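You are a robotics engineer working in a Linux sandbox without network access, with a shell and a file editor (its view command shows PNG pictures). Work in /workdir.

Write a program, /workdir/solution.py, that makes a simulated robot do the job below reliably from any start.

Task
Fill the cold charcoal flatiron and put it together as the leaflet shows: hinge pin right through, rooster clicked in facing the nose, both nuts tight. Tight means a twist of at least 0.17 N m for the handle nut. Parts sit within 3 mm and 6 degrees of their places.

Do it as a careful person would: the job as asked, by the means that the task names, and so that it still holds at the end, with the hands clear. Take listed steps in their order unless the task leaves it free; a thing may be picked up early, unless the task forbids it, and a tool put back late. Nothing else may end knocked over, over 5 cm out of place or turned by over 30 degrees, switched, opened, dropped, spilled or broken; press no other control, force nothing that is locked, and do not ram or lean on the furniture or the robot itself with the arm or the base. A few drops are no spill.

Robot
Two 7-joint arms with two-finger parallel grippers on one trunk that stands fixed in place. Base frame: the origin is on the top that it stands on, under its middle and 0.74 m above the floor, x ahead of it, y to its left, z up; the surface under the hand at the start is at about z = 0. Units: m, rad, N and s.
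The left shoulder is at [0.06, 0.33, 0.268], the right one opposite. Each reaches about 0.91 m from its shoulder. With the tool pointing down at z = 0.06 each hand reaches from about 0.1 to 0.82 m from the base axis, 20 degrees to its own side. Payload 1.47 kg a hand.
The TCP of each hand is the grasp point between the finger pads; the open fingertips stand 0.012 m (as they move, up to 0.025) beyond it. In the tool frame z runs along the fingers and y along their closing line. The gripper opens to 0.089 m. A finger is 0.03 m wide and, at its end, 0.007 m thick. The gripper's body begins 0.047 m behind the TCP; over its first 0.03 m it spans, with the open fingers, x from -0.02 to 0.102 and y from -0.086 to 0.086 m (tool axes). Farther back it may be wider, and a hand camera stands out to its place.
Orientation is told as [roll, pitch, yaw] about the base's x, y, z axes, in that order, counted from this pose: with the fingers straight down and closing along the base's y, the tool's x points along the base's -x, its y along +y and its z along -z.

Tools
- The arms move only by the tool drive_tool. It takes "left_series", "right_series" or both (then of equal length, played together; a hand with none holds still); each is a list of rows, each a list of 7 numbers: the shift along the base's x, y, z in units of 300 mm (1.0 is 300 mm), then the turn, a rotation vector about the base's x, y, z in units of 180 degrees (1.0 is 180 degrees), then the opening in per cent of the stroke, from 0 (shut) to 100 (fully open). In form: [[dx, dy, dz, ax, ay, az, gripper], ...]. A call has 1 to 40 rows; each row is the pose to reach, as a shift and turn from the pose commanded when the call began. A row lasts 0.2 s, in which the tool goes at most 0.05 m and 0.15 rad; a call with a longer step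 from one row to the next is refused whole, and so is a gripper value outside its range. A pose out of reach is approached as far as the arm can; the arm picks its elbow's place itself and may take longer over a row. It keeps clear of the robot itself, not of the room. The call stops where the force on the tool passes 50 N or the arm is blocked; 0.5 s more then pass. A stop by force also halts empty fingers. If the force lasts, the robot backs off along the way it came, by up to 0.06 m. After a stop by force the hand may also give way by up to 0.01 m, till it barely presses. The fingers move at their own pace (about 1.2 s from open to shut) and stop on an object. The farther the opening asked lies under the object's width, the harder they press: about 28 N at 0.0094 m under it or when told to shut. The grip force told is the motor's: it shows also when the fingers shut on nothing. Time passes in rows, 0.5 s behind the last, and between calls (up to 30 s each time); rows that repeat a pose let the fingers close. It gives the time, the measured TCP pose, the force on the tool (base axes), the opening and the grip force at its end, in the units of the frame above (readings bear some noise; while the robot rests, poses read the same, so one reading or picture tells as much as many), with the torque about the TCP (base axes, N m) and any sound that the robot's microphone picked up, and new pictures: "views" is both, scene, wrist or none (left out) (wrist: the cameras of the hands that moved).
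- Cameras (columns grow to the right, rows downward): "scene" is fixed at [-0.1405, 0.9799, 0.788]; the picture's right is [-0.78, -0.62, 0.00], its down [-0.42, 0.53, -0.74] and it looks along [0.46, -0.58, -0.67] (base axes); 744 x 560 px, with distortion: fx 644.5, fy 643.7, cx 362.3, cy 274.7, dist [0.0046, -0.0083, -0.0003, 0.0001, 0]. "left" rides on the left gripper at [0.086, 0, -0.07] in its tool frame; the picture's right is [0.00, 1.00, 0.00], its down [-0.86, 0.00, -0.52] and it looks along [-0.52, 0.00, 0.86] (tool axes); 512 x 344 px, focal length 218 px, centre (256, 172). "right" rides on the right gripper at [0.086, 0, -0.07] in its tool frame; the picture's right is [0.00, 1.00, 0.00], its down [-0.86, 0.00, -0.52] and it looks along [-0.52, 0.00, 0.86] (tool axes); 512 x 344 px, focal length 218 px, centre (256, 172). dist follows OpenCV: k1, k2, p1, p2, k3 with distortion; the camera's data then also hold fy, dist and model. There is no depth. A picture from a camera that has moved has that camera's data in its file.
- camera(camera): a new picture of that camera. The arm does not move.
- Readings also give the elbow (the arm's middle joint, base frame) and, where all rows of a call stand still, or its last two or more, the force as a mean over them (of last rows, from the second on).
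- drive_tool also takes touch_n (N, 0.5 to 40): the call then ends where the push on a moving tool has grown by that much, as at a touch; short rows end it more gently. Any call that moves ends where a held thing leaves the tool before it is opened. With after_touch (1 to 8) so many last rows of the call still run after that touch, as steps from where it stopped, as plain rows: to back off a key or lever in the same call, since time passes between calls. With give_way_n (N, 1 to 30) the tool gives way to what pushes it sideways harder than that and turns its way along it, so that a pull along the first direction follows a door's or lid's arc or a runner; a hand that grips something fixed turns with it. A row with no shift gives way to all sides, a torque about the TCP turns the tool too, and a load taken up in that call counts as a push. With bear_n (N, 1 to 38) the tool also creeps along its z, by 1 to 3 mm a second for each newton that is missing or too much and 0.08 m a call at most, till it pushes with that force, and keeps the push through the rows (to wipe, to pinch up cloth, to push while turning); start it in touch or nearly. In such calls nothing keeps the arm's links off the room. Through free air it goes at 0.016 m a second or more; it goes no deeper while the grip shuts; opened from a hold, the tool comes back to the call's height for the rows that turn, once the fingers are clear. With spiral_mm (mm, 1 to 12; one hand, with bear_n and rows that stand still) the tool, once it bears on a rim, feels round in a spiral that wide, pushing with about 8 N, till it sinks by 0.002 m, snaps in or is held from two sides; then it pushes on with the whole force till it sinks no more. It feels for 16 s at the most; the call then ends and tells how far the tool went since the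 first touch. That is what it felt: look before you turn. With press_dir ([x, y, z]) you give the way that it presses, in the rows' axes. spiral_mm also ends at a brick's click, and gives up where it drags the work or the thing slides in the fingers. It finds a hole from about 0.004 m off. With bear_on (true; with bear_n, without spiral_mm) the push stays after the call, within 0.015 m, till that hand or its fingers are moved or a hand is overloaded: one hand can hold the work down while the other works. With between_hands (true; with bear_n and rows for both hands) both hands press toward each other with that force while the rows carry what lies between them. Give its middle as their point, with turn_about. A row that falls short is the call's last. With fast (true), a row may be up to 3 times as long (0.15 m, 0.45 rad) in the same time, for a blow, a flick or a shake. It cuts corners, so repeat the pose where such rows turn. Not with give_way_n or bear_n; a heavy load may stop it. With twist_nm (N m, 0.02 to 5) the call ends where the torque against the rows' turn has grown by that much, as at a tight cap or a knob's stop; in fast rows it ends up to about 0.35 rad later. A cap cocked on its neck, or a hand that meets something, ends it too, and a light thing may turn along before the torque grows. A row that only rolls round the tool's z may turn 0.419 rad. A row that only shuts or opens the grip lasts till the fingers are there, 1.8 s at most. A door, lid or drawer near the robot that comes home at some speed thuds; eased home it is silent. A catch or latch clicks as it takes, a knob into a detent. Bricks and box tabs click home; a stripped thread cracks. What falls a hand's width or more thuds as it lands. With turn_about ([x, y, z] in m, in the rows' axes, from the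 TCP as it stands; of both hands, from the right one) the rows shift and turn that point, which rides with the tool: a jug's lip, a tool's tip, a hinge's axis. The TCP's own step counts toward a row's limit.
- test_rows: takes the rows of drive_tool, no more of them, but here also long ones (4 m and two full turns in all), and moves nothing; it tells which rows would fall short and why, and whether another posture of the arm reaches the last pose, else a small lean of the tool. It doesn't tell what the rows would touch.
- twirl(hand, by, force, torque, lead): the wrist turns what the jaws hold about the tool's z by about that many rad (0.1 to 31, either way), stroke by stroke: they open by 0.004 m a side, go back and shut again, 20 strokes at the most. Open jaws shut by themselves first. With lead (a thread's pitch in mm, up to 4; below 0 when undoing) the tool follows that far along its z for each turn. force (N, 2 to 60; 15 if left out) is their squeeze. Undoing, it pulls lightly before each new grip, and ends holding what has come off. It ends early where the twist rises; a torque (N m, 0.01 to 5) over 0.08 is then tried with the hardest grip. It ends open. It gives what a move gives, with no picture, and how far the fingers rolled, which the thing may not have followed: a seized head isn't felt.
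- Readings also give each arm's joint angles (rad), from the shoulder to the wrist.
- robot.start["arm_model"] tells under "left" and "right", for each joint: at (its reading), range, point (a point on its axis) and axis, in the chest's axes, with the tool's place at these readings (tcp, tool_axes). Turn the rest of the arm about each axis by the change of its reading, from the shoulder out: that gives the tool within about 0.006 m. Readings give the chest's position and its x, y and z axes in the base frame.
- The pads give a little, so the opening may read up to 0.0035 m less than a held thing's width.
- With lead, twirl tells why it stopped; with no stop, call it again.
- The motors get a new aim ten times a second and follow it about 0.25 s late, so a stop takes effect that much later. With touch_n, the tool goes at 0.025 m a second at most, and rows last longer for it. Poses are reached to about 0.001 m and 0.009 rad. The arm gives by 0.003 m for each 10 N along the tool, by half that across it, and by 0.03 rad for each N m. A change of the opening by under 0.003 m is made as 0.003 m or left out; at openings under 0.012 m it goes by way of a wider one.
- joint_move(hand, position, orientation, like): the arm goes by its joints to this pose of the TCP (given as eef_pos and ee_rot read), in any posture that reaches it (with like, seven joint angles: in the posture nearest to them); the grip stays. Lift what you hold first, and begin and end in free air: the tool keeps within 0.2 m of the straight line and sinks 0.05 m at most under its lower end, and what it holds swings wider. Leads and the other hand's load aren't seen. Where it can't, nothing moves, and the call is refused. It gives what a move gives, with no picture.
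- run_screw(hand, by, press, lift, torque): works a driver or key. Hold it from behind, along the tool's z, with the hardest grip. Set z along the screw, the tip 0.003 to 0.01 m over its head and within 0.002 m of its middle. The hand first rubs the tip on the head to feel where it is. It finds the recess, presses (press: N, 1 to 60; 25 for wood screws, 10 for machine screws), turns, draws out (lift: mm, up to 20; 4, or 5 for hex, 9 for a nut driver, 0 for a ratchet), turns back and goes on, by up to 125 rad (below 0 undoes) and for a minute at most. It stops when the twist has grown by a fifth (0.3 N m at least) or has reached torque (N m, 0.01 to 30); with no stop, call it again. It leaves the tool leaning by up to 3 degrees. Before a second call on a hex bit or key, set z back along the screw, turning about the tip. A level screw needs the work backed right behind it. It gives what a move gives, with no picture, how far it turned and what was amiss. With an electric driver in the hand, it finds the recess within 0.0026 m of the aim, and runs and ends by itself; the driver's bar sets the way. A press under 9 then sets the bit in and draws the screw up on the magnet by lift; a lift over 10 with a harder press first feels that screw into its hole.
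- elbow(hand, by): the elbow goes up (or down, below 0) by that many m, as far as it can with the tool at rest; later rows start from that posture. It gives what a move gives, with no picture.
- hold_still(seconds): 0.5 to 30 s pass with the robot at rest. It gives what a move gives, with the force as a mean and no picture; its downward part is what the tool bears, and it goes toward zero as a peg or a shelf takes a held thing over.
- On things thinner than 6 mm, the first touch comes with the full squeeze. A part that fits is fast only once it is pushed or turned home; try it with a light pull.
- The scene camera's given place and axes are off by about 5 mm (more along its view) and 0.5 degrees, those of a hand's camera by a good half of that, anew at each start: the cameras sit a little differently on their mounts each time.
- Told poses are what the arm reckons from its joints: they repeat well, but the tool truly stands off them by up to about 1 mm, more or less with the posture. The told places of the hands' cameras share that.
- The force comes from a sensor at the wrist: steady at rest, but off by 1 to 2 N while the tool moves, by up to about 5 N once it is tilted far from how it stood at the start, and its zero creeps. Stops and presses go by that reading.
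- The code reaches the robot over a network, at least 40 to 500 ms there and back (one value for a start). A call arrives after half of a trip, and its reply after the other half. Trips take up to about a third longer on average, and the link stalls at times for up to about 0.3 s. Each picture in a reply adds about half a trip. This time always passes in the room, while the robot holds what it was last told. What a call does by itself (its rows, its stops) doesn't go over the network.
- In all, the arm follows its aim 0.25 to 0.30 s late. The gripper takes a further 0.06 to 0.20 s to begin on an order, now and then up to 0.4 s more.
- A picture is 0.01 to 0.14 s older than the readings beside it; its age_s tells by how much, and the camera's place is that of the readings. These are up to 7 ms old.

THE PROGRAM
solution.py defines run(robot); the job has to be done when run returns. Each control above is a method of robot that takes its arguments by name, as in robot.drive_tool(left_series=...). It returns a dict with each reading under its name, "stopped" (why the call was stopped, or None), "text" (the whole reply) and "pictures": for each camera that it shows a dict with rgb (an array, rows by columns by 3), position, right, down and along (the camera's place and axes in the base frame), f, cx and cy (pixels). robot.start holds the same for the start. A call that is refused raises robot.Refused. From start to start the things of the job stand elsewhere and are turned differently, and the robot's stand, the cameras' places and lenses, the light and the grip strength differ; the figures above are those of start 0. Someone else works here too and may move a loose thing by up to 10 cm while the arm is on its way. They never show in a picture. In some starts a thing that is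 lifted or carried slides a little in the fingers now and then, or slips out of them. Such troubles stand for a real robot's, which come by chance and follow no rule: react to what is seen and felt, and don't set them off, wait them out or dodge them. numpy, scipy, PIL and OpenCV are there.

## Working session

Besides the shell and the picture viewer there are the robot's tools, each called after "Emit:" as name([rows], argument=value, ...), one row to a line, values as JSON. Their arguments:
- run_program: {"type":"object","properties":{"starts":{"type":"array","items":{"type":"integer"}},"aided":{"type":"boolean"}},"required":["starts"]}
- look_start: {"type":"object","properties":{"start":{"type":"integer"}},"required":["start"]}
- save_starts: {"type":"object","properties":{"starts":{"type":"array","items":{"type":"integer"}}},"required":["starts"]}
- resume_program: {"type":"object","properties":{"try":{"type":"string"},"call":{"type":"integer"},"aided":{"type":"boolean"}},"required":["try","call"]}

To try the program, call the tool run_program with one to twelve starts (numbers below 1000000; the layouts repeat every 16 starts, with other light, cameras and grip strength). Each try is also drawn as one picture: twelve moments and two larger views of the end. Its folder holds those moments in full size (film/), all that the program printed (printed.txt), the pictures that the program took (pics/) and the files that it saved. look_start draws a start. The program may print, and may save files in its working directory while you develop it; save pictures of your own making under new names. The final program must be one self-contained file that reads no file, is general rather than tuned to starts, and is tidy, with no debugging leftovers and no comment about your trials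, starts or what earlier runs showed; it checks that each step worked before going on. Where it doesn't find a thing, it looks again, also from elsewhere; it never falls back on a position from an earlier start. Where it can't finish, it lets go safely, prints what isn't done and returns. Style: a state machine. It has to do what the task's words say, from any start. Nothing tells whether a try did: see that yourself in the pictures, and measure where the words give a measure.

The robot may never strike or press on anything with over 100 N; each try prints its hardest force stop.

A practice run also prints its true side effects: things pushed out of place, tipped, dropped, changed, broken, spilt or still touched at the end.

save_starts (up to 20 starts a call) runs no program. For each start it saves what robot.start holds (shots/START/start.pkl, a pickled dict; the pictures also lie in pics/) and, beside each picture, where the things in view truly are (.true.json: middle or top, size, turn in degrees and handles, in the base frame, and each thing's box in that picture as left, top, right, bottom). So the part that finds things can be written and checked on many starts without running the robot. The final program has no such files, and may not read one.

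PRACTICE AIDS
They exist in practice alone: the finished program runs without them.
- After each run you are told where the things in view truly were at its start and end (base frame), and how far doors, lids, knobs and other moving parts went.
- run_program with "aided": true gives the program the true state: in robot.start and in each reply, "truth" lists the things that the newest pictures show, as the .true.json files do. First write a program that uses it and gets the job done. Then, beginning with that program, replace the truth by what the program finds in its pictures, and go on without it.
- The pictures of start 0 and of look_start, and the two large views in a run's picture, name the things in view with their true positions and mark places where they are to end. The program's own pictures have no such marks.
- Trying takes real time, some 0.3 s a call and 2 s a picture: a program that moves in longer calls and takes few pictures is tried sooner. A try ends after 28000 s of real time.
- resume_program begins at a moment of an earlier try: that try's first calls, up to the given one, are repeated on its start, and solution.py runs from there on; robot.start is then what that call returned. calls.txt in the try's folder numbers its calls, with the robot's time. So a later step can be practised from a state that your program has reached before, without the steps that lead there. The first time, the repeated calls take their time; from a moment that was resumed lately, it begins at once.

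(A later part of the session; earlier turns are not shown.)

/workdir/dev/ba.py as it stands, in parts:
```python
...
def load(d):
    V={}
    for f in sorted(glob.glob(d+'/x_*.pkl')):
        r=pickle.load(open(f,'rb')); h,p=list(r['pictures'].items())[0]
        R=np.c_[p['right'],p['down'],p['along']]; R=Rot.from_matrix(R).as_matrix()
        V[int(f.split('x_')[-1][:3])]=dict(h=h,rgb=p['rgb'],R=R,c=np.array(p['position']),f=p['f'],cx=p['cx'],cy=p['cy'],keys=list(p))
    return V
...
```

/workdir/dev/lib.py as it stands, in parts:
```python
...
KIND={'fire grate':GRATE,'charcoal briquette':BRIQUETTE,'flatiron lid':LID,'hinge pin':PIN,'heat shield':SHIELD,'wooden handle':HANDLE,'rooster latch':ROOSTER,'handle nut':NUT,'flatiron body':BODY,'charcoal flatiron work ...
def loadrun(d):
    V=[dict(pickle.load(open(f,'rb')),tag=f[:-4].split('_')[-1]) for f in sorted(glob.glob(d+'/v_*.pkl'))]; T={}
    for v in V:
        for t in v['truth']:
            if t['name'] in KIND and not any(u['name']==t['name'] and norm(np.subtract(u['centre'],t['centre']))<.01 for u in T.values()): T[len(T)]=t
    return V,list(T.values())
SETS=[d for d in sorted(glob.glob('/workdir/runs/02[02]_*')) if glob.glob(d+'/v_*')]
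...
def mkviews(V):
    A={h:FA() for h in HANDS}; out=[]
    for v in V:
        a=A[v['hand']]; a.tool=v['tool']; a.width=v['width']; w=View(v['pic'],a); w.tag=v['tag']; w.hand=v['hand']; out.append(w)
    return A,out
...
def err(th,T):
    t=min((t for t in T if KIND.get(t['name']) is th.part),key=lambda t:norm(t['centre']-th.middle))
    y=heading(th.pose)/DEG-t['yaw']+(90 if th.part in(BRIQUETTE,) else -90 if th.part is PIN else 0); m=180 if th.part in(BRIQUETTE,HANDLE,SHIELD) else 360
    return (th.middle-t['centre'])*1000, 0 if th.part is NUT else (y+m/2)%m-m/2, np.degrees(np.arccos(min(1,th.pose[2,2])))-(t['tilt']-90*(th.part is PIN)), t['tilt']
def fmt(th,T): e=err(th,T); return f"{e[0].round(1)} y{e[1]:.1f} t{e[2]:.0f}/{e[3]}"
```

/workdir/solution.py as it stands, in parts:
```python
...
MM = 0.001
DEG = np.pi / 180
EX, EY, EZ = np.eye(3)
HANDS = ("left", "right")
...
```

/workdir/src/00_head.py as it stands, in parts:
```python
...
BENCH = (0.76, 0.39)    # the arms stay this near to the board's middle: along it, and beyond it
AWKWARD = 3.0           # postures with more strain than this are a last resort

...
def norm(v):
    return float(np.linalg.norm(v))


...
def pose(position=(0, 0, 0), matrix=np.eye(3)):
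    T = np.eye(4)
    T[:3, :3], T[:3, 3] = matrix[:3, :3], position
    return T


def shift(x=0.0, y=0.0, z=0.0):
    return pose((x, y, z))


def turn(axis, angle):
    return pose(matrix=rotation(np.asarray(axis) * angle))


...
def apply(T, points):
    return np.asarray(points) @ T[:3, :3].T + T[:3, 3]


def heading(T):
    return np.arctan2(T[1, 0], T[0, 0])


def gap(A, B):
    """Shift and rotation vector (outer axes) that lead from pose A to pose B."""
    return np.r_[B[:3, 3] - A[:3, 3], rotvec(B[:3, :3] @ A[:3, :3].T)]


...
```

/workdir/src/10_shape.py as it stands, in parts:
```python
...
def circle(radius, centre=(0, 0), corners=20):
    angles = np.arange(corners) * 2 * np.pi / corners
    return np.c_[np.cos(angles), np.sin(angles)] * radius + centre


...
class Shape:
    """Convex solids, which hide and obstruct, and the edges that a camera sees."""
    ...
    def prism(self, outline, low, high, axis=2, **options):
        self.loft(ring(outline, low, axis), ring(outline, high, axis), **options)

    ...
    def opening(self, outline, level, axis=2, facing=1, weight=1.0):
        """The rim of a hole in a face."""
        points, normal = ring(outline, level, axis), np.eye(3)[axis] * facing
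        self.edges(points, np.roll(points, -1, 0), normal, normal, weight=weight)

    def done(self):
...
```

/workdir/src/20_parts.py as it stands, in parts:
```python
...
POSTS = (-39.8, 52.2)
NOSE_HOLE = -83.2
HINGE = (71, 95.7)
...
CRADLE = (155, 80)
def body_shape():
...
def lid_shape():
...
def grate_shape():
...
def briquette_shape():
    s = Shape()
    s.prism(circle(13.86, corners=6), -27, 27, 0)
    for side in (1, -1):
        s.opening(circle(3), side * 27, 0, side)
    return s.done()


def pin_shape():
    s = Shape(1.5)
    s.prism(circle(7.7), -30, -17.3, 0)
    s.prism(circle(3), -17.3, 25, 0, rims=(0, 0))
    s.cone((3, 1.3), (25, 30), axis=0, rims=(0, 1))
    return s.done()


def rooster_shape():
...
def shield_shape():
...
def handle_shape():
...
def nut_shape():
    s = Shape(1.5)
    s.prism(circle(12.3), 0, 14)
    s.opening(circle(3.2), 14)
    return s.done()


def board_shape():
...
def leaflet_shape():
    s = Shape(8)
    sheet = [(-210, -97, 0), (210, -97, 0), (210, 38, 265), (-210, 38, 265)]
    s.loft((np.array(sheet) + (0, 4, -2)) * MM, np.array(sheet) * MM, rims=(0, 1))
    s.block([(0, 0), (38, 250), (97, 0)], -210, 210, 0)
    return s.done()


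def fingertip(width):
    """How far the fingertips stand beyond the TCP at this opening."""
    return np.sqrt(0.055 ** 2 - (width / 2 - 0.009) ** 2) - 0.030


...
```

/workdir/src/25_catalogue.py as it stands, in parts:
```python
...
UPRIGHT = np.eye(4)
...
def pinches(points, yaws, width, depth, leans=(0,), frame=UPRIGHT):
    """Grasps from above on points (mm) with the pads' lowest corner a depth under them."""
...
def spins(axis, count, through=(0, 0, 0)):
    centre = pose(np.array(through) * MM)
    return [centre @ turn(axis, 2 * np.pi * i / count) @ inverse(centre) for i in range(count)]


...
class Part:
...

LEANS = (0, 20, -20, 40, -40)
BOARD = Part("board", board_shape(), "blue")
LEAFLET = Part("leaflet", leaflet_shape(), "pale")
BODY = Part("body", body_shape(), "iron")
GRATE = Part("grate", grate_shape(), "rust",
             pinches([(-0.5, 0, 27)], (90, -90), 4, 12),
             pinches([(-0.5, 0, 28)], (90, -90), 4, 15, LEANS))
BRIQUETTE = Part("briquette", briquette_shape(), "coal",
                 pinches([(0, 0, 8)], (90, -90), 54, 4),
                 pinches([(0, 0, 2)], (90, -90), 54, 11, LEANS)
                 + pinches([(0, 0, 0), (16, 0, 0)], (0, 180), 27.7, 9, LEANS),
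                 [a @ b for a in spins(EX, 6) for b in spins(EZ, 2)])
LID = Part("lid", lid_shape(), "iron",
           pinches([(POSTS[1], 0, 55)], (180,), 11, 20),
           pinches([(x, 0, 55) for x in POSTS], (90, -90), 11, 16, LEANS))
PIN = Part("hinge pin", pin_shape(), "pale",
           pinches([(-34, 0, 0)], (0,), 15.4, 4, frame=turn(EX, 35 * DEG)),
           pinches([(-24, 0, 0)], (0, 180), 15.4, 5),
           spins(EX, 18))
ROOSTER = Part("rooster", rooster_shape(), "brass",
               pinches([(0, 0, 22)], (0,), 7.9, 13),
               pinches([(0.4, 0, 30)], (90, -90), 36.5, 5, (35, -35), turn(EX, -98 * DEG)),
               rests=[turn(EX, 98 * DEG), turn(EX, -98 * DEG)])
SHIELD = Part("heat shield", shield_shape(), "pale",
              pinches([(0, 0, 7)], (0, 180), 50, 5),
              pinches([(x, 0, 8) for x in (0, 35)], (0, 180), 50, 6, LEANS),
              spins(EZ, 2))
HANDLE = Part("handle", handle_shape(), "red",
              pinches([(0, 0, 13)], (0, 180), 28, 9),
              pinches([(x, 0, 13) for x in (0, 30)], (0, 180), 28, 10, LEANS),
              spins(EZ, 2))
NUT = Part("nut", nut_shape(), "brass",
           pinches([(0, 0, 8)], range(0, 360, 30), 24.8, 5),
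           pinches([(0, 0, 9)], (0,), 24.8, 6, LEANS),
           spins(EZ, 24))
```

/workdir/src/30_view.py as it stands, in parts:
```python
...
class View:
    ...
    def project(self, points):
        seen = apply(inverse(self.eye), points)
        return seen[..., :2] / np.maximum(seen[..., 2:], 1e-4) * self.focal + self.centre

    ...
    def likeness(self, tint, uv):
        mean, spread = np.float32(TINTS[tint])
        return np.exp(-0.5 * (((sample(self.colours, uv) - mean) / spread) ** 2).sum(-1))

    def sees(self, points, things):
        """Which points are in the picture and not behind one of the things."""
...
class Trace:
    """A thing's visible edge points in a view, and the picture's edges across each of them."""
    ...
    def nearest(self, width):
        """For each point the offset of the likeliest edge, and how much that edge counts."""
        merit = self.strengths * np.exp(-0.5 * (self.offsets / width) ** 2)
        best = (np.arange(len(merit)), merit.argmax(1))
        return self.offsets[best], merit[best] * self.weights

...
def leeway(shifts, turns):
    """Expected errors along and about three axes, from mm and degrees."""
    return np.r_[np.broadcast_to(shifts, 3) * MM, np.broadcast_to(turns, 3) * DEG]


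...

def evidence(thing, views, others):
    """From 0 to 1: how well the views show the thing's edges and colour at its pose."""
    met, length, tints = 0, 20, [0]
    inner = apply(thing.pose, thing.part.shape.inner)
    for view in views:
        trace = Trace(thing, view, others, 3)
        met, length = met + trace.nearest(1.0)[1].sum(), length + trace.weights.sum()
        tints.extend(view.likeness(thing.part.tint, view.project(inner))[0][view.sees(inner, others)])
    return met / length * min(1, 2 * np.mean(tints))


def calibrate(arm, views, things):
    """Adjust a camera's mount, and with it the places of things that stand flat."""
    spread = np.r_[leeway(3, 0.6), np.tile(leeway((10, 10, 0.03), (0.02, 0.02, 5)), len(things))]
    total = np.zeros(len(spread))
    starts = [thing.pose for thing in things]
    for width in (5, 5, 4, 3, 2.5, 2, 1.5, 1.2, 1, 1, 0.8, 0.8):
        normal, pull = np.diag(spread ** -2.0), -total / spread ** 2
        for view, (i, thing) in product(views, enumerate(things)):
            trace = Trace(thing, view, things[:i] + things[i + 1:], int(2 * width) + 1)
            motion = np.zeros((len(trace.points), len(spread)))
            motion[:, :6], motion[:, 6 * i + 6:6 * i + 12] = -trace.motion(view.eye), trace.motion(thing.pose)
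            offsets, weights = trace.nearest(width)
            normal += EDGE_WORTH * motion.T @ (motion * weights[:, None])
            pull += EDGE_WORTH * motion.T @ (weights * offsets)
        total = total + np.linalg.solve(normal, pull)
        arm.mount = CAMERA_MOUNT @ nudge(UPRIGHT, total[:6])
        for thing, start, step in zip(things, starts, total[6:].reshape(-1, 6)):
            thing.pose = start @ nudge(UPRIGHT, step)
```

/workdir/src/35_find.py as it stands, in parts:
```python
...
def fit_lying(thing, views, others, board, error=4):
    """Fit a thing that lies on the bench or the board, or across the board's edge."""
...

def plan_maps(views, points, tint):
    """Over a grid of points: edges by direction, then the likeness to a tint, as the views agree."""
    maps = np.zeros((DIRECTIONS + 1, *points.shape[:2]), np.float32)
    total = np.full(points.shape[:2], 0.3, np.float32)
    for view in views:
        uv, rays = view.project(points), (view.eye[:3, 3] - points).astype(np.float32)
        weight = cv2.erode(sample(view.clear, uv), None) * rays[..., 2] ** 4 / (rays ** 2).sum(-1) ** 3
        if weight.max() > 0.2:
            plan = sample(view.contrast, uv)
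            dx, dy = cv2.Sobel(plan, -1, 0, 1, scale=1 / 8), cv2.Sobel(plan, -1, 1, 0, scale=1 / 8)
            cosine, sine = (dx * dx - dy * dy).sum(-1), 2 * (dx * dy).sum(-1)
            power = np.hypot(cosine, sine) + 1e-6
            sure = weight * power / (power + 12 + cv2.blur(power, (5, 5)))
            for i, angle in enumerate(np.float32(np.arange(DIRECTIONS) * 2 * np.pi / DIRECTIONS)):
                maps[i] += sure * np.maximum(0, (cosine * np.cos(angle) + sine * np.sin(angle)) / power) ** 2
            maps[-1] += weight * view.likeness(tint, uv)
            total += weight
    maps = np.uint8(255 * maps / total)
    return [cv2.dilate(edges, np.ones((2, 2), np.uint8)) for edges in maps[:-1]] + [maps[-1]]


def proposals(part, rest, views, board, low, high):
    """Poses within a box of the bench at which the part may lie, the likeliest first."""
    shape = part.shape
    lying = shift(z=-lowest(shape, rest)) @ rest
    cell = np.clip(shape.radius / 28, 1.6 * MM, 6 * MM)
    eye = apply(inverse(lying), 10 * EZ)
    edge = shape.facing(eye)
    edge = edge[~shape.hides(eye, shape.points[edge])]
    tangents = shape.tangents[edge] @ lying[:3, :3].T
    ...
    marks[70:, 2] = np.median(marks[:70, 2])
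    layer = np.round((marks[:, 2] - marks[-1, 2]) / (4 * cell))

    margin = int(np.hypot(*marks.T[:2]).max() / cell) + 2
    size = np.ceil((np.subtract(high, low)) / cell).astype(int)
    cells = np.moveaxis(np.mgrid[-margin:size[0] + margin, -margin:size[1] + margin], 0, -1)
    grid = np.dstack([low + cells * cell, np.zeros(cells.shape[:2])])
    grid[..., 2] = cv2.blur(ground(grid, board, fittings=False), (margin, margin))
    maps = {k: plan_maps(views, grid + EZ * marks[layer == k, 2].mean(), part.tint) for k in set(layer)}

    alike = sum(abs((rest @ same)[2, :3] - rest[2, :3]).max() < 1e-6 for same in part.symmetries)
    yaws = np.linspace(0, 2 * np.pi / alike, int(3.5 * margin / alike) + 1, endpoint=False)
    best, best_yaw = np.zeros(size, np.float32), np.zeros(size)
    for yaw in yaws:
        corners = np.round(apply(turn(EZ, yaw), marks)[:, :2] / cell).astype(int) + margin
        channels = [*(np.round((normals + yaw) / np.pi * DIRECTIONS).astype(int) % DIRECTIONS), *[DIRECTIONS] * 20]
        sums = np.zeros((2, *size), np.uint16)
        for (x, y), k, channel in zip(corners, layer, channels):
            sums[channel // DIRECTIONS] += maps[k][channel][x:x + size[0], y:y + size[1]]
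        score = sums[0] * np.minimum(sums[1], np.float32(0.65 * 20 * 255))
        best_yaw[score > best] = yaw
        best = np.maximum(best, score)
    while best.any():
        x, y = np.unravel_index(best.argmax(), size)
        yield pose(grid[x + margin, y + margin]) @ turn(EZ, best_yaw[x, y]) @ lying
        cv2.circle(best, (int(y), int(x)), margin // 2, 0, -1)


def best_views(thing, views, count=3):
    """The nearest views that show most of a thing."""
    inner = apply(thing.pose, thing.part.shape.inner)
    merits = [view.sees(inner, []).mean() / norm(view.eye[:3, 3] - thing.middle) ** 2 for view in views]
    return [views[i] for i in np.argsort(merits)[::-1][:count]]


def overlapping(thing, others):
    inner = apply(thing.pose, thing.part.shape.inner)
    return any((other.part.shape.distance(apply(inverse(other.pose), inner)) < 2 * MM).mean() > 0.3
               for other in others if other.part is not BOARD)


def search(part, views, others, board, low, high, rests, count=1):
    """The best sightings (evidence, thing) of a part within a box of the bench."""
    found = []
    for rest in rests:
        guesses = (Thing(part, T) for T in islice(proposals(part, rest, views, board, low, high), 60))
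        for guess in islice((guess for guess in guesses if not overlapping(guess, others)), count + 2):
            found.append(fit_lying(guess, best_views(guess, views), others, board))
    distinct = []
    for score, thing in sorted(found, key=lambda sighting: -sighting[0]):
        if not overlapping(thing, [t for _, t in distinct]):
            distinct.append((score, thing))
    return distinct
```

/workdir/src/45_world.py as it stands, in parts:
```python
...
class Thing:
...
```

View /tmp/a.png

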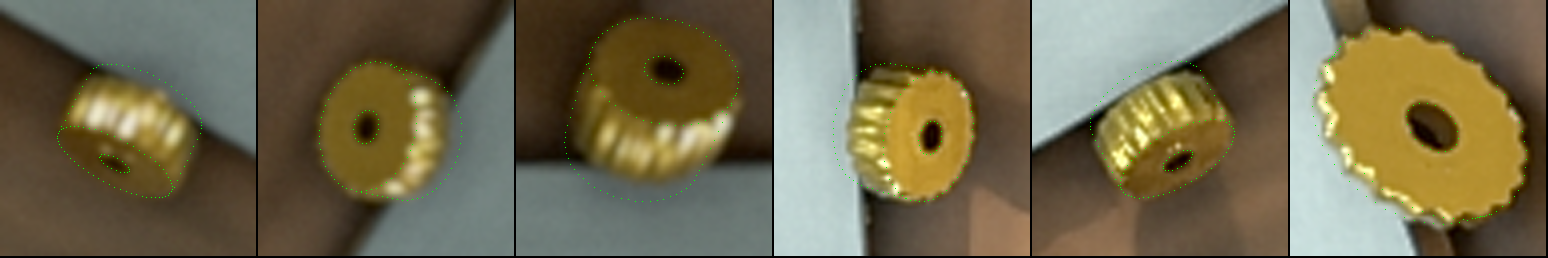

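```bash
cd /workdir && cat > /tmp/v.py <<'E'
exec(open('/workdir/dev/lib.py').read())
D=[]
for i in range(8):
    V,T=loadrun(SETS[i]); A,W=mkviews(V)
    M,K=pickle.load(open(SETS[i]+'/known.pkl','rb'))
    for h in A: A[h].mount=M[h]
    for t in T:
        if t['name']=='handle nut':
            P=pose(t['centre'])@turn(EY,t['tilt']*DEG)@shift(z=-.007); D.append((P,best_views(Thing(NUT,P),[w for w in W if w.tag=='nut'],2),t['tilt']))
for R,h,r in[(12.3,3,8),(12.3,4,8),(12.3,5,8),(12.3,4,6),(12.3,4,7),(12.3,4,9),(12,4,7),(12.6,4,7)]:
    s=Shape(1.5); s.prism(circle(R),h,14); s.prism(circle(r),0,h,rims=(1,0)); s.opening(circle(3.2),14); NUT.shape=s.done()
    E=[(evidence(fit(Thing(NUT,P),B,[],leeway(1.5,4 if t else .5)),B,[]),t) for P,B,t in D]
    print(R,h,r,np.mean([e for e,t in E if not t]).round(3),np.round([e for e,t in E if t],3))
E
python /tmp/v.py; cat dev/e9.py dev/e10.py dev/e11.py dev/e14.py | cut -c1-220; tail -5 runs/018_start2/printed.txt | cut -c1-400
```

```text
12.3 3 8 0.548 [0.55 0.6 ]
12.3 4 8 0.567 [0.55 0.57]
12.3 5 8 0.585 [0.5  0.52]
12.3 4 6 0.567 [0.57 0.55]
12.3 4 7 0.567 [0.56 0.56]
12.3 4 9 0.567 [0.54 0.57]
12 4 7 0.583 [0.53 0.53]
12.6 4 7 0.525 [0.56 0.58]
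def run(robot):
    x=X(robot)
    B=Tz(.2915,.2998,.009,-90); h='right'
    T=pose(*x.meas(h))
    x.goT(h,sh(-.0005)@T); x.grip(h,.021); x.st(h,'open'); x.goT(h,sh(-.02)@T,step=.004); x.goT(h,sh(-.02)@T@sh(z=-.06)); x.pic(h,'pin'); x.tr('pin','body')
    x.trT(h,G(330,-150,200,-90,89),.2)
    h='left'
    R=Tz(.4515,.516,.017,151)@pose(R=Rx(98*D))@sh(.0005,0,-.009)
    # rooster y points up when lying
    for flip in (0,180):
        g=pose((0,0,.027),Rx(-50*D)@Rz((90+flip)*D)@R0)@sh(z=.008-tipl(.036))
        T=R@g; print(flip,T[:3,2].round(2),T[:3,0].round(2),(B@g)[:3,2].round(2),(B@g)[:3,0].round(2))
        if T[2,0]>0: break
    x.trT(h,sh(z=.05)@T,.2); x.grip(h,.05); x.pic(h,'roo'); x.tr('roo')
    x.goT(h,sh(z=.008)@T,step=.004,touch_n=3); x.st(h,'at'); x.grip(h,0); x.st(h,'gripped'); x.tr('roo')
    x.goT(h,sh(z=.07)@T); x.pic(h,'roo'); x.tr('roo')
def run(robot):
    x=X(robot)
    B=Tz(.2915,.2998,.009,-90); h='left'
    R=Tz(.4505,.515,.076,153)@pose(R=Rx(98*D))@sh(.0005,0,-.009)
    g=np.linalg.inv(R)@pose(*x.meas(h))
    K=Tz(.417,.420,.033,0); T=K@g
    x.trT(h,sh(z=.03)@T,.13); x.pic(h,'roo'); x.tr('roo')
    x.goT(h,sh(z=-.001)@T,step=.001,touch_n=2); x.st(h,'in'); x.tr('roo'); x.pic(h,'roo')
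    x.grip(h,.05); x.goT(h,sh(z=.03)@T@sh(z=-.03)); x.tr('roo'); x.pic(h,'roo')
    g=G(0,0,9,0,7); T=K@g
    x.trT(h,sh(z=.05)@T,.13); x.grip(h,.025); x.pic(h,'roo'); x.goT(h,T,step=.004,touch_n=3); x.grip(h,0); x.st(h,'gripped'); x.tr('roo')
    x.goT(h,sh(z=.09)@T,step=.01); x.tr('roo')
    T=B@sh(-.0832,0,.068)@g
    x.trT(h,sh(z=.028)@T,.14); x.pic(h,'roo'); x.tr('roo')
    for z in (18,14,10,7,4,2,0,-2,-5,-8):
        x.goT(h,sh(z=z/1000)@T,step=.001,touch_n=12,hold=2); x.st(h,f'down {z}')
    x.tr('roo','body'); x.pic(h,'roo')
def run(robot):
    x=X(robot)
    B=Tz(.2915,.2998,.009,-90); h='left'
    T=pose(*x.meas(h))
    x.goT(h,sh(z=.002)@T,step=.001,touch_n=3,hold=2); x.st(h,'pull'); x.tr('roo','body'); x.goT(h,T)
    x.grip(h,.025); x.goT(h,sh(z=.09)@T)
    S=Tz(.423,.218,.009,179); g=G(0,0,1.5,180,50); T=S@g
    x.trT(h,sh(z=.04)@T,.21); x.grip(h,.064); x.pic(h,'sh'); x.goT(h,T,step=.004,touch_n=3); x.st(h,'at'); x.grip(h,0); x.st(h,'gripped'); x.tr('shield')
    x.goT(h,sh(z=.04)@T); x.tr('shield')
    T=B@sh(.0062,0,.080)@g
    if T[1,0]<0: T=B@Tz(.0062,0,.080,180)@g
    x.trT(h,sh(z=.088)@T,.21); x.pic(h,'sh'); x.tr('shield')
    for z in (70,50,47,45,43,40,30,20,10,5,0):
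        x.goT(h,sh(z=z/1000)@T,step=.001,touch_n=2,hold=2); x.st(h,f'down {z}')
        if x.last['stopped']: break
    x.tr('shield','body'); x.pic(h,'sh')
def run(robot):
    x=X(robot)
    B=Tz(.2915,.2998,.009,-90); h='right'
    g=G(0,0,3,0,25)
    T=B@sh(.0522,0,.160)@g
    x.goT(h,sh(z=.004)@T)
    x.goT(h,sh(z=-.012)@T,step=.0005,touch_n=2); x.st(h,'down'); x.tr('nut'); x.pic(h,'nut')
    for i in range(6):
        t=time.time()
        x.last=robot.twirl(hand=h,by=6.3 if i==0 else 20,force=20,torque=0.25,lead=1.0); x.st(h,'tw'); print(x.last['time'],round(time.time()-t),x.last['right_joint angles'][6],{k:v for k,v in x.last.items() if not k.sta
        if x.last['stopped'] or 'twist' in x.last['text'].replace('no twist',''): break
     handle nut [0.292, 0.248, 0.166] 63.0 0
tw [0.2918, 0.247, 0.1859] F [0.3, 0.3, 0.5] M [-0.04, 0.04, 0.0] w 0.0374 0.1 fingers rolled: 14.818 strokes: 7 stopped: the twist at the wrist rose to the torque asked for
680.8 116 1.52 {'stopped': 'the twist at the wrist rose to the torque asked for', 'fingers rolled': 14.818, 'strokes': 7, 'truth': [{'name': 'charcoal briquette', 'centre': [0.386, 0.535, 0.021], 'size': [0.028, 0.054, 0.024], 'yaw': -47.0, 'tilt': 0, 'foot_top_z': [0.009, 0.033]}, {'name': 'charcoal briquette', 'centre': [0.208, 0.285, 0.021], 'size': [0.028, 0.054, 0.024], 'yaw': -21.0, 'tilt': 
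     handle nut [0.516, -0.004, 0.007] -73.0 0
     handle nut [0.292, 0.248, 0.164] -108.0 0
```

```bash
cd /workdir && python - <<'E'
import re
def sub(f,a,b,n=1):
    s=open(f).read(); assert a in s,(f,a); open(f,'w').write(s.replace(a,b,n))
open('dev/ed.py','w').write('''def sub(f,a,b,n=1):
    import glob
    f=glob.glob('/workdir/src/'+f+'*')[0]
    s=open(f).read(); assert a in s,(f,a); open(f,'w').write(s.replace(a,b,n))
def cut(f,a,z,b):
    """replace from a up to (not including) z"""
    import glob
    f=glob.glob('/workdir/src/'+f+'*')[0]
    s=open(f).read(); i=s.index(a); j=s.index(z,i+1) if z else len(s); open(f,'w').write(s[:i]+b+s[j:])
''')
exec(open('dev/ed.py').read())
sub('20',"""    s.prism(circle(12.3), 0, 14)
""","""    s.prism(circle(12.2), 4, 14)
    s.prism(circle(8), 0, 4, rims=(0.5, 0))
""")
cut('25',"LEANS = (0",None,'''LEANS = (0, 20, -20, 40, -40)
BOARD = Part("board", board_shape(), "blue")
LEAFLET = Part("leaflet", leaflet_shape(), "pale")
BODY = Part("body", body_shape(), "iron")
GRATE = Part("grate", grate_shape(), "rust",
             pinches([(-0.5, 0, 27)], (90, -90), 4, 12),
             pinches([(-0.5, 0, 28)], (90, -90), 4, 15, LEANS))
BRIQUETTE = Part("briquette", briquette_shape(), "coal",
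                 pinches([(0, y, 8) for y in (0, -4)], (90, -90), 54, 4),
                 pinches([(0, 0, 2)], (90, -90), 54, 11, LEANS)
                 + pinches([(0, 0, 0), (16, 0, 0)], (0, 180), 26, 9, LEANS),
                 [a @ b for a in spins(EX, 6) for b in spins(EZ, 2)])
LID = Part("lid", lid_shape(), "iron",
           pinches([(POSTS[1], 0, 55)], (180,), 11, 20),
           pinches([(x, 0, 55) for x in POSTS], (90, -90), 11, 16, LEANS))
PIN = Part("hinge pin", pin_shape(), "pale",
           pinches([(-34, 0, 0)], (0,), 15.4, 4, frame=turn(EX, 35 * DEG)),
           pinches([(-24, 0, 0)], (0, 180), 15.4, 5),
           spins(EX, 18))
ROOSTER = Part("rooster", rooster_shape(), "brass",
               pinches([(0, 0, 22)], (0,), 7.9, 13),
               [grasp for side in (98, -98) for grasp in
                pinches([(0.4, 0, 30)], (90, -90), 36.5, 3.7, (0, 35, -35, 48, -48), turn(EX, side * DEG))],
               rests=[turn(EX, 98 * DEG), turn(EX, -98 * DEG)])
SHIELD = Part("heat shield", shield_shape(), "pale",
              pinches([(0, 0, 7)], (0, 180), 50, 5),
              pinches([(x, 0, 8) for x in (0, 35)], (0, 180), 50, 6, LEANS),
              spins(EZ, 2))
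HANDLE = Part("handle", handle_shape(), "red",
              pinches([(0, 0, 13)], (0, 180), 28, 9),
              pinches([(x, 0, 13) for x in (0, 30)], (0, 180), 28, 10, LEANS),
              spins(EZ, 2))
NUT = Part("nut", nut_shape(), "brass",
           pinches([(0, 0, 8)], range(0, 360, 30), 24.8, 5),
           pinches([(0, 0, 9)], (0,), 24.8, 6, LEANS),
           spins(EZ, 24))


# --------------------------------------------------------------------------
# The leaflet's steps (mm, in the body's frame: x toward its heel, z up)
# --------------------------------------------------------------------------

def place(x, y, z, yaw=0):
    return pose(np.array([x, y, z]) * MM) @ turn(EZ, yaw * DEG)


@dataclass(eq=False)
class Step:
    name: str
    part: Part
    seat: np.ndarray
    guide: Part             # what the part is lined up with
    gates: list             # where, counted from the seat, it is lined up on its way in
    short: float = 0        # how far before the seat the way in ends
    play: float = 0.7       # how far it may be off and still go in
    force: float = 2.0      # the push that tells it has met something (N)
    way: tuple = (0, 0, -1)


STEPS = [
    Step("grate", GRATE, place(5.7, 0, 12), BODY, [(0, 0, 57)], play=1.5),
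    Step("front briquette", BRIQUETTE, place(-11.8, 0, 34, 90), BODY, [(0, 0, 46)], short=17, play=1.2),
    Step("middle briquette", BRIQUETTE, place(22.2, 0, 34, 90), BODY, [(0, 0, 46)], short=17, play=1.2),
    Step("rear briquette", BRIQUETTE, place(56.2, 0, 34, 90), BODY, [(0, 0, 46)], short=17, play=1.2),
    Step("lid", LID, place(0, 0, 57), BODY, [(-3, 0, 26), (0, 0, 10)], play=0.9),
    Step("hinge pin", PIN, place(HINGE[1], -4, HINGE[0], 90), BODY, [(0, -52, 0)], force=4, way=(0, 1, 0)),
    Step("rooster", ROOSTER, place(NOSE_HOLE, 0, 68), LID, [(0, 0, 26)], short=2, play=1.2, force=3),
    Step("heat shield", SHIELD, place(6.2, 0, 80), LID, [(0, 0, 86), (0, 0, 50)]),
    Step("handle", HANDLE, place(6.2, 0, 126), LID, [(0, 0, 40)]),
    Step("front nut", NUT, place(POSTS[0], 0, 148), LID, [(0, 0, 24)], short=6),
    Step("rear nut", NUT, place(POSTS[1], 0, 148), LID, [(0, 0, 24)], short=6)]
''')
# vision tweaks
cut('30',"def evidence(","def calibrate(",'''def evidence(thing, views, others):
    """From 0 to 1: how well the views show the thing's edges and colour at its pose."""
    met, length, tint = 0, 20, 0
    inner = apply(thing.pose, thing.part.shape.inner)
    for view in views:
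        trace, seen = Trace(thing, view, others, 3), view.sees(inner, others)
        met, length = met + trace.nearest(1.0)[1].sum(), length + trace.weights.sum()
        tint = max(tint, view.likeness(thing.part.tint, view.project(inner))[0] @ seen / (seen.sum() + 1))
    return met / length * min(1, 2.2 * tint)


''')
sub('35',"margin // 2, 0, -1)","int(0.6 * margin), 0, -1)")
cut('35',"def search(",None,'''def search(part, views, others, board, low, high, rests):
    """Sightings (evidence, thing) of a part within a box of the bench, the best first."""
    found = []
    for rest in rests:
        guesses = (Thing(part, T) for T in islice(proposals(part, rest, views, board, low, high), 60))
        fresh = (guess for guess in guesses
                 if not overlapping(guess, others + [thing for score, thing in found if score > SURE]))
        for guess in islice(fresh, 9):
            found.append(fit_lying(guess, best_views(guess, views), others, board))
    distinct = []
    for score, thing in sorted(found, key=lambda sighting: -sighting[0]):
        if not overlapping(thing, others + [known for _, known in distinct]):
            distinct.append((score, thing))
    return distinct
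''')
sub('00',"AWKWARD = 3.0 ","SURE = 0.4              # with this much evidence a thing counts as seen\nAWKWARD = 3.0 ")
sub('00','''def gap(A, B):''','''def flat(T, z):
    """The pose T standing level at a height."""
    return pose((*T[:2, 3], z)) @ turn(EZ, heading(T))


def gap(A, B):''')
E
cat > dev/t_find.py <<'E'
exec(open('/workdir/dev/lib.py').read())
def one(d):
    out=[d[-11:]]; V,T=loadrun(d); A,W=mkviews(V); S=[w for w in W if w.tag in('start','survey')]; t0=time.time()
    known=[]; board=None
    for part,n in((BOARD,1),(BODY,1),(LEAFLET,1),(LID,1),(GRATE,1),(SHIELD,1),(HANDLE,1),(ROOSTER,1),(NUT,2),(BRIQUETTE,3),(PIN,1)):
        lo,hi=((.1,-.3),(.6,.6)) if not board else ((0.02,board.pose[1,3]-.47),(board.pose[0,3]+.38,board.pose[1,3]+.52))
        t=time.time(); r=search(part,S,known,board,lo,hi,part.rests[:1])
        bad=[th for s,th in r[:n] if norm(err(th,T)[0])>3.5 or abs(err(th,T)[1])>6 or 8<abs(err(th,T)[2])%60<52]
        out.append(f"{part.name[:6]} {time.time()-t:.0f}s "+' '.join(f'{s:.2f}' for s,th in r[:n+1])+(' !! '+' '.join(fmt(th,T) for th in bad) if bad else '')+' |')
        known+=[th for s,th in r[:n]]; board=known[0]
        if part in(BOARD,BODY): known[-1].pose=flat(known[-1].pose,.009*(part is BODY))
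        if part is BODY:
            for h in HANDS[::-1]: calibrate(A[h],[w for w in W if w.hand==h and w.tag in('cal','survey','start')],known); out.append(f"{err(known[1],T)[0][:2].round(1)}")
            S=[w for w in W if w.tag in('start','survey','cal')]
    pickle.dump(({h:A[h].mount for h in A},[(k.part.name,k.pose) for k in known]),open(d+'/known.pkl','wb'))
    return ' '.join(out)
if __name__=='__main__':
    import multiprocessing as mp; cv2.setNumThreads(1)
    for o in mp.Pool(2).imap(one,[SETS[int(i)] for i in sys.argv[1:]] or SETS): print(o,flush=True)
E
time OMP_NUM_THREADS=1 python dev/t_find.py
```

```text
020_start10 board 1s 0.59 0.33 | body 1s 0.58 0.28 | [-0.2  1. ] [0.2 0.9] leafle 2s 0.52 0.35 !! [-522.9  -15.6    4.9] y-179.9 t2/0 | lid 2s 0.56 0.19 | grate 2s 0.54 0.15 | heat s 2s 0.66 0.28 | handle 1s 0.64 0.27 | rooste 4s 0.35 0.20 | nut 1s 0.68 0.48 0.09 | brique 3s 0.53 0.48 0.40 0.31 !! [  89.8 -222.3   -9. ] y24.5 t0/0 | hinge  3s 0.34 0.32 !! [106.5 322.2 -18.6] y-90.0 t-1/91 |multiprocessing.pool.RemoteTraceback: 
"""
Traceback (most recent call last):
  File "/workdir/dev/t_find.py", line 7, in one
    t=time.time(); r=search(part,S,known,board,lo,hi,part.rests[:1])
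                     ~~~~~~^^^^^^^^^^^^^^^^^^^^^^^^^^^^^^^^^^^^^^^^^
  File "/workdir/src/35_find.py", line 150, in search
    found.append(fit_lying(guess, best_views(guess, views), others, board))
                 ~~~~~~~~~^^^^^^^^^^^^^^^^^^^^^^^^^^^^^^^^^^^^^^^^^^^^^^^^
  File "/workdir/src/35_find.py", line 58, in fit_lying
    result = fit(Thing(thing.part, guess), views, others, leeway((error, error, rise), (tilt, tilt, yaw)))
  File "/workdir/src/30_view.py", line 170, in fit
    moves, found = SCATTER * np.float32(spread * share), traces(int(2.5 * pixels * share) + 3)
                                                         ~~~~~~^^^^^^^^^^^^^^^^^^^^^^^^^^^^^^^
  File "/workdir/src/30_view.py", line 166, in traces
    return [Trace(trial, view, others, reach) for view in views]
            ~~~~~^^^^^^^^^^^^^^^^^^^^^^^^^^^^
  File "/workdir/src/30_view.py", line 100, in __init__
    chosen = facing[view.sees(apply(thing.pose, shape.points[facing]), [thing, *others])]
                    ~~~~~~~~~^^^^^^^^^^^^^^^^^^^^^^^^^^^^^^^^^^^^^^^^^^^^^^^^^^^^^^^^^^^
  File "/workdir/src/30_view.py", line 74, in sees
    seen = sample(self.clear, self.project(points))[0] > 0.9
           ~~~~~~^^^^^^^^^^^^^^^^^^^^^^^^^^^^^^^^^^
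  File "/workdir/src/30_view.py", line 20, in sample
    return cv2.remap(image, uv[..., 0], uv[..., 1], cv2.INTER_LINEAR)
           ~~~~~~~~~^^^^^^^^^^^^^^^^^^^^^^^^^^^^^^^^^^^^^^^^^^^^^^^^^
cv2.error: OpenCV(4.12.0) /io/opencv/modules/imgproc/src/imgwarp.cpp:1703: error: (-215:Assertion failed) !_map1.empty() in function 'remap'

"""

The above exception was the direct cause of the following exception:

Traceback (most recent call last):
  File "/workdir/dev/t_find.py", line 19, in <module>
    for o in mp.Pool(2).imap(one,[SETS[int(i)] for i in sys.argv[1:]] or SETS): print(o,flush=True)
             ~~~~~~~~~~~~~~~^^^^^^^^^^^^^^^^^^^^^^^^^^^^^^^^^^^^^^^^^^^^^^^^^^
cv2.error: OpenCV(4.12.0) /io/opencv/modules/imgproc/src/imgwarp.cpp:1703: error: (-215:Assertion failed) !_map1.empty() in function 'remap'


real	0m24.263s
user	0m46.615s
sys	0m1.041s
```

```bash
cd /workdir && python - <<'E'
exec(open('dev/ed.py').read())
sub('30','''    return cv2.remap(image, uv[..., 0], uv[..., 1], cv2.INTER_LINEAR)''','''    return cv2.remap(image, uv[..., 0], uv[..., 1], cv2.INTER_LINEAR) if uv.size else np.zeros((1, 0))''')
sub('35','''def plan_maps(views, points, tint):''','''def plan_maps(views, others, points, tint):''')
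sub('35','''        if weight.max() > 0.2:
''','''        if weight.max() > 0.2:
            coarse = cv2.resize(points, None, fx=0.15, fy=0.15)
            seen = view.sees(coarse.reshape(-1, 3), others).reshape(coarse.shape[:2])
            weight *= cv2.resize(np.float32(seen), weight.shape[::-1])
''')
sub('35','def proposals(part, rest, views, board, low, high):','def proposals(part, rest, views, others, board, low, high):')
sub('35','plan_maps(views, grid','plan_maps(views, others, grid')
sub('35','proposals(part, rest, views, board, low, high), 60','proposals(part, rest, views, others, board, low, high), 60')
sub('35','def best_views(thing, views, count=3):','def best_views(thing, views, others, count=3):')
sub('35','view.sees(inner, []).mean() /','view.sees(inner, others).mean() ** 2 /')
sub('35','best_views(guess, views), others','best_views(guess, views, others), others')
sub('20','''def fingertip(width):''','''def columns_shape(shoulders, radii):
    s = Shape(10)
    for centre, radius in zip([*shoulders, np.zeros(3)], [*radii, 50]):
        s.prism(circle(radius, centre[:2] / MM, 16), 0, 280 + 0.75 * radius)
    return s.done()


def fingertip(width):''')
s=open('dev/t_find.py').read()
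s=s.replace("t=time.time(); r=search(part,S,known,board,lo,hi,part.rests[:1])","""t=time.time(); O=known+[ROB]
        if part is LEAFLET: th=fit(Thing(LEAFLET,board.pose@shift(0,.275)),[w for w in S if w.tag=='survey'],O,leeway((35,15,.3),(.2,.2,4)),board.pose@shift(0,.275)); r=[(evidence(th,S,O),th)]
        elif part is PIN: th=Thing(PIN,board.pose@place(*CRADLE,26,90)); r=[fit_lying(th,best_views(th,S,O),O,board)]
        else: r=search(part,S,O,board,lo,hi,part.rests[:1])""").replace("def one","ROB=Thing(Part('robot',columns_shape(np.array([(.06,.33,0),(.06,-.33,0)]),(46,46)),'pale'),UPRIGHT)\ndef one")
open('dev/t_find.py','w').write(s)
E
time OMP_NUM_THREADS=1 python dev/t_find.py 2>&1 | tail -12
```

```text
020_start10 board 1s 0.56 0.33 | body 1s 0.58 0.21 | [-0.2  1. ] [0.2 0.9] leafle 0s 0.50 | lid 6s 0.56 0.16 | grate 3s 0.59 0.15 | heat s 3s 0.64 0.36 | handle 2s 0.64 0.27 | rooste 5s 0.34 0.20 | nut 2s 0.68 0.47 0.09 | brique 4s 0.62 0.53 0.48 0.36 | hinge  0s 0.50 |
/022_start0 board 1s 0.48 0.33 !! [-4.4  1.  -0.6] y-0.3 t1/0 | body 2s 0.47 0.21 !! [ 4.2  0.  -0.6] y-0.4 t1/0 | [0.1 0.5] [0.1 0.5] leafle 0s 0.61 !! [ 1.3  3.4 -0.9] y0.1 t1/0 | lid 5s 0.52 0.12 | grate 3s 0.54 0.14 | heat s 2s 0.65 0.33 | handle 1s 0.60 0.10 | rooste 6s 0.35 0.14 | nut 3s 0.67 0.53 0.18 | brique 6s 0.53 0.44 0.39 0.22 | hinge  0s 0.45 |
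/022_start1 board 1s 0.59 0.31 | body 2s 0.59 0.22 | [-0.6 -0.1] [ 0.5 -0.2] leafle 0s 0.57 | lid 4s 0.64 0.17 | grate 2s 0.61 0.18 | heat s 2s 0.67 0.42 | handle 1s 0.64 0.20 | rooste 4s 0.49 0.15 | nut 2s 0.64 0.63 0.14 | brique 4s 0.64 0.58 0.57 0.38 | hinge  0s 0.51 |
022_start12 board 1s 0.56 0.32 | body 2s 0.59 0.21 | [-0.1  0.4] [0.4 1.2] leafle 0s 0.47 | lid 4s 0.53 0.17 | grate 3s 0.68 0.14 | heat s 3s 0.68 0.37 | handle 2s 0.54 0.31 | rooste 6s 0.30 0.16 | nut 2s 0.50 0.48 0.14 | brique 4s 0.53 0.53 0.51 0.29 | hinge  0s 0.50 !! [ 0.3 -0.7  0.4] y-4.2 t34/91 |
022_start13 board 1s 0.48 0.29 | body 1s 0.58 0.24 | [ 0.2 -0.5] [-1.2  0.5] leafle 0s 0.45 !! [-2.4  2.2 -1.3] y-0.0 t0/0 | lid 5s 0.55 0.14 | grate 2s 0.70 0.25 | heat s 2s 0.57 0.45 | handle 2s 0.63 0.17 | rooste 6s 0.35 0.17 | nut 2s 0.56 0.55 0.20 | brique 4s 0.57 0.52 0.50 0.33 | hinge  0s 0.47 |
022_start15 board 1s 0.53 0.35 | body 2s 0.46 0.25 | [-0.8  0.2] [-0.1 -0.8] leafle 0s 0.39 !! [-0.1 -3.8 -1.6] y0.1 t0/0 | lid 6s 0.66 0.27 | grate 3s 0.68 0.21 | heat s 2s 0.68 0.43 | handle 2s 0.73 0.23 | rooste 6s 0.44 0.21 | nut 2s 0.61 0.52 0.15 | brique 5s 0.65 0.62 0.51 0.37 | hinge  0s 0.49 |
/022_start4 board 1s 0.58 0.32 | body 1s 0.66 0.23 | [0.1 0.9] [0.5 1.1] leafle 0s 0.47 | lid 4s 0.57 0.16 | grate 3s 0.68 0.19 | heat s 2s 0.67 0.54 | handle 1s 0.57 0.18 | rooste 5s 0.43 0.19 | nut 2s 0.66 0.60 0.08 | brique 4s 0.67 0.58 0.57 0.21 | hinge  0s 0.48 |
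/022_start9 board 1s 0.64 0.33 | body 2s 0.47 0.26 | [-0.3  1.2] [0.1 1. ] leafle 0s 0.71 !! [ 3.6 -0.8 -1.8] y-0.0 t0/0 | lid 4s 0.63 0.25 | grate 3s 0.68 0.17 | heat s 3s 0.72 0.56 | handle 2s 0.66 0.19 | rooste 5s 0.45 0.18 | nut 2s 0.75 0.65 0.11 | brique 4s 0.70 0.66 0.63 0.14 | hinge  0s 0.48 !! [-0.2 -1.5 -0.4] y-3.2 t10/91 |
real	1m55.404s
user	3m34.652s
sys	0m2.042s
```

```bash
cd /workdir && cat >> dev/lib.py <<'E'
BY={p.name:p for p in KIND.values()}
ROB=Thing(Part('robot',columns_shape(np.array([(.06,.33,0),(.06,-.33,0)]),(46,46)),'pale'),UPRIGHT); BY['robot']=ROB.part
E
cat > dev/t_close.py <<'E'
exec(open('/workdir/dev/lib.py').read())
R={}
for d in SETS:
    V,T=loadrun(d); A,W=mkviews(V)
    M,K=pickle.load(open(d+'/known.pkl','rb'))
    for h in A: A[h].mount=M[h]
    known=[Thing(BY[n],P) for n,P in K]+[ROB]; board=known[0]
    C=[w for w in W if w.tag not in('start','survey','cal')]
    for th in known[3:-1]:
        O=[k for k in known if k is not th]; B=best_views(th,C,O,2)
        s,f=fit_lying(th,B,O,board,3); e=err(f,T)
        s2,f2=fit_lying(Thing(th.part,th.pose@shift(.02)),B,O,board,3)
        R.setdefault(th.part.name,[]).append((s,norm(e[0]),abs(e[1]),s2 if norm(f2.middle-f.middle)>.004 else 0))
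    if d in SETS[-2:]:
        S=[w for w in W if w.tag in('start','survey','cal')]
        print([(round(s,2),t.middle) for s,t in search(SHIELD,S,known[:5]+[ROB],board,(0.02,board.pose[1,3]-.47),(board.pose[0,3]+.38,board.pose[1,3]+.52),[UPRIGHT])[:3]],known[2].middle)
for k,v in R.items(): v=np.array(v); print(k,'min',v[:,0].min().round(2),'med',np.median(v,0),'max',v.max(0))
E
python dev/t_close.py
```

```text
[(np.float64(0.67), array([0.37, 0.28, 0.01])), (np.float64(0.54), array([0.49, 0.41, 0.01])), (np.float64(0.41), array([0.53, 0.49, 0.01]))] [0.56 0.3  0.13]
[(np.float64(0.72), array([0.44, 0.29, 0.01])), (np.float64(0.56), array([0.55, 0.46, 0.01])), (np.float64(0.45), array([0.55, 0.15, 0.01]))] [0.62 0.3  0.13]
lid min 0.55 med [0.59 0.93 0.26 0.19] max [0.66 1.73 0.53 0.34]
grate min 0.7 med [0.75 0.49 0.26 0.34] max [0.82 1.79 0.71 0.37]
heat shield min 0.62 med [0.73 0.75 0.29 0.45] max [0.82 1.48 1.02 0.51]
handle min 0.55 med [0.59 1.02 0.2  0.41] max [0.62 3.21 0.32 0.44]
rooster min 0.45 med [0.5  0.95 0.33 0.03] max [0.6  1.6  0.99 0.07]
nut min 0.49 med [0.59 0.86 0.   0.04] max [0.64 1.72 0.   0.17]
briquette min 0.47 med [0.57 0.8  0.34 0.28] max [0.66 1.93 5.12 0.34]
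hinge pin min 0.49 med [0.59 1.48 0.39 0.34] max [0.66 2.28 1.38 0.38]
```

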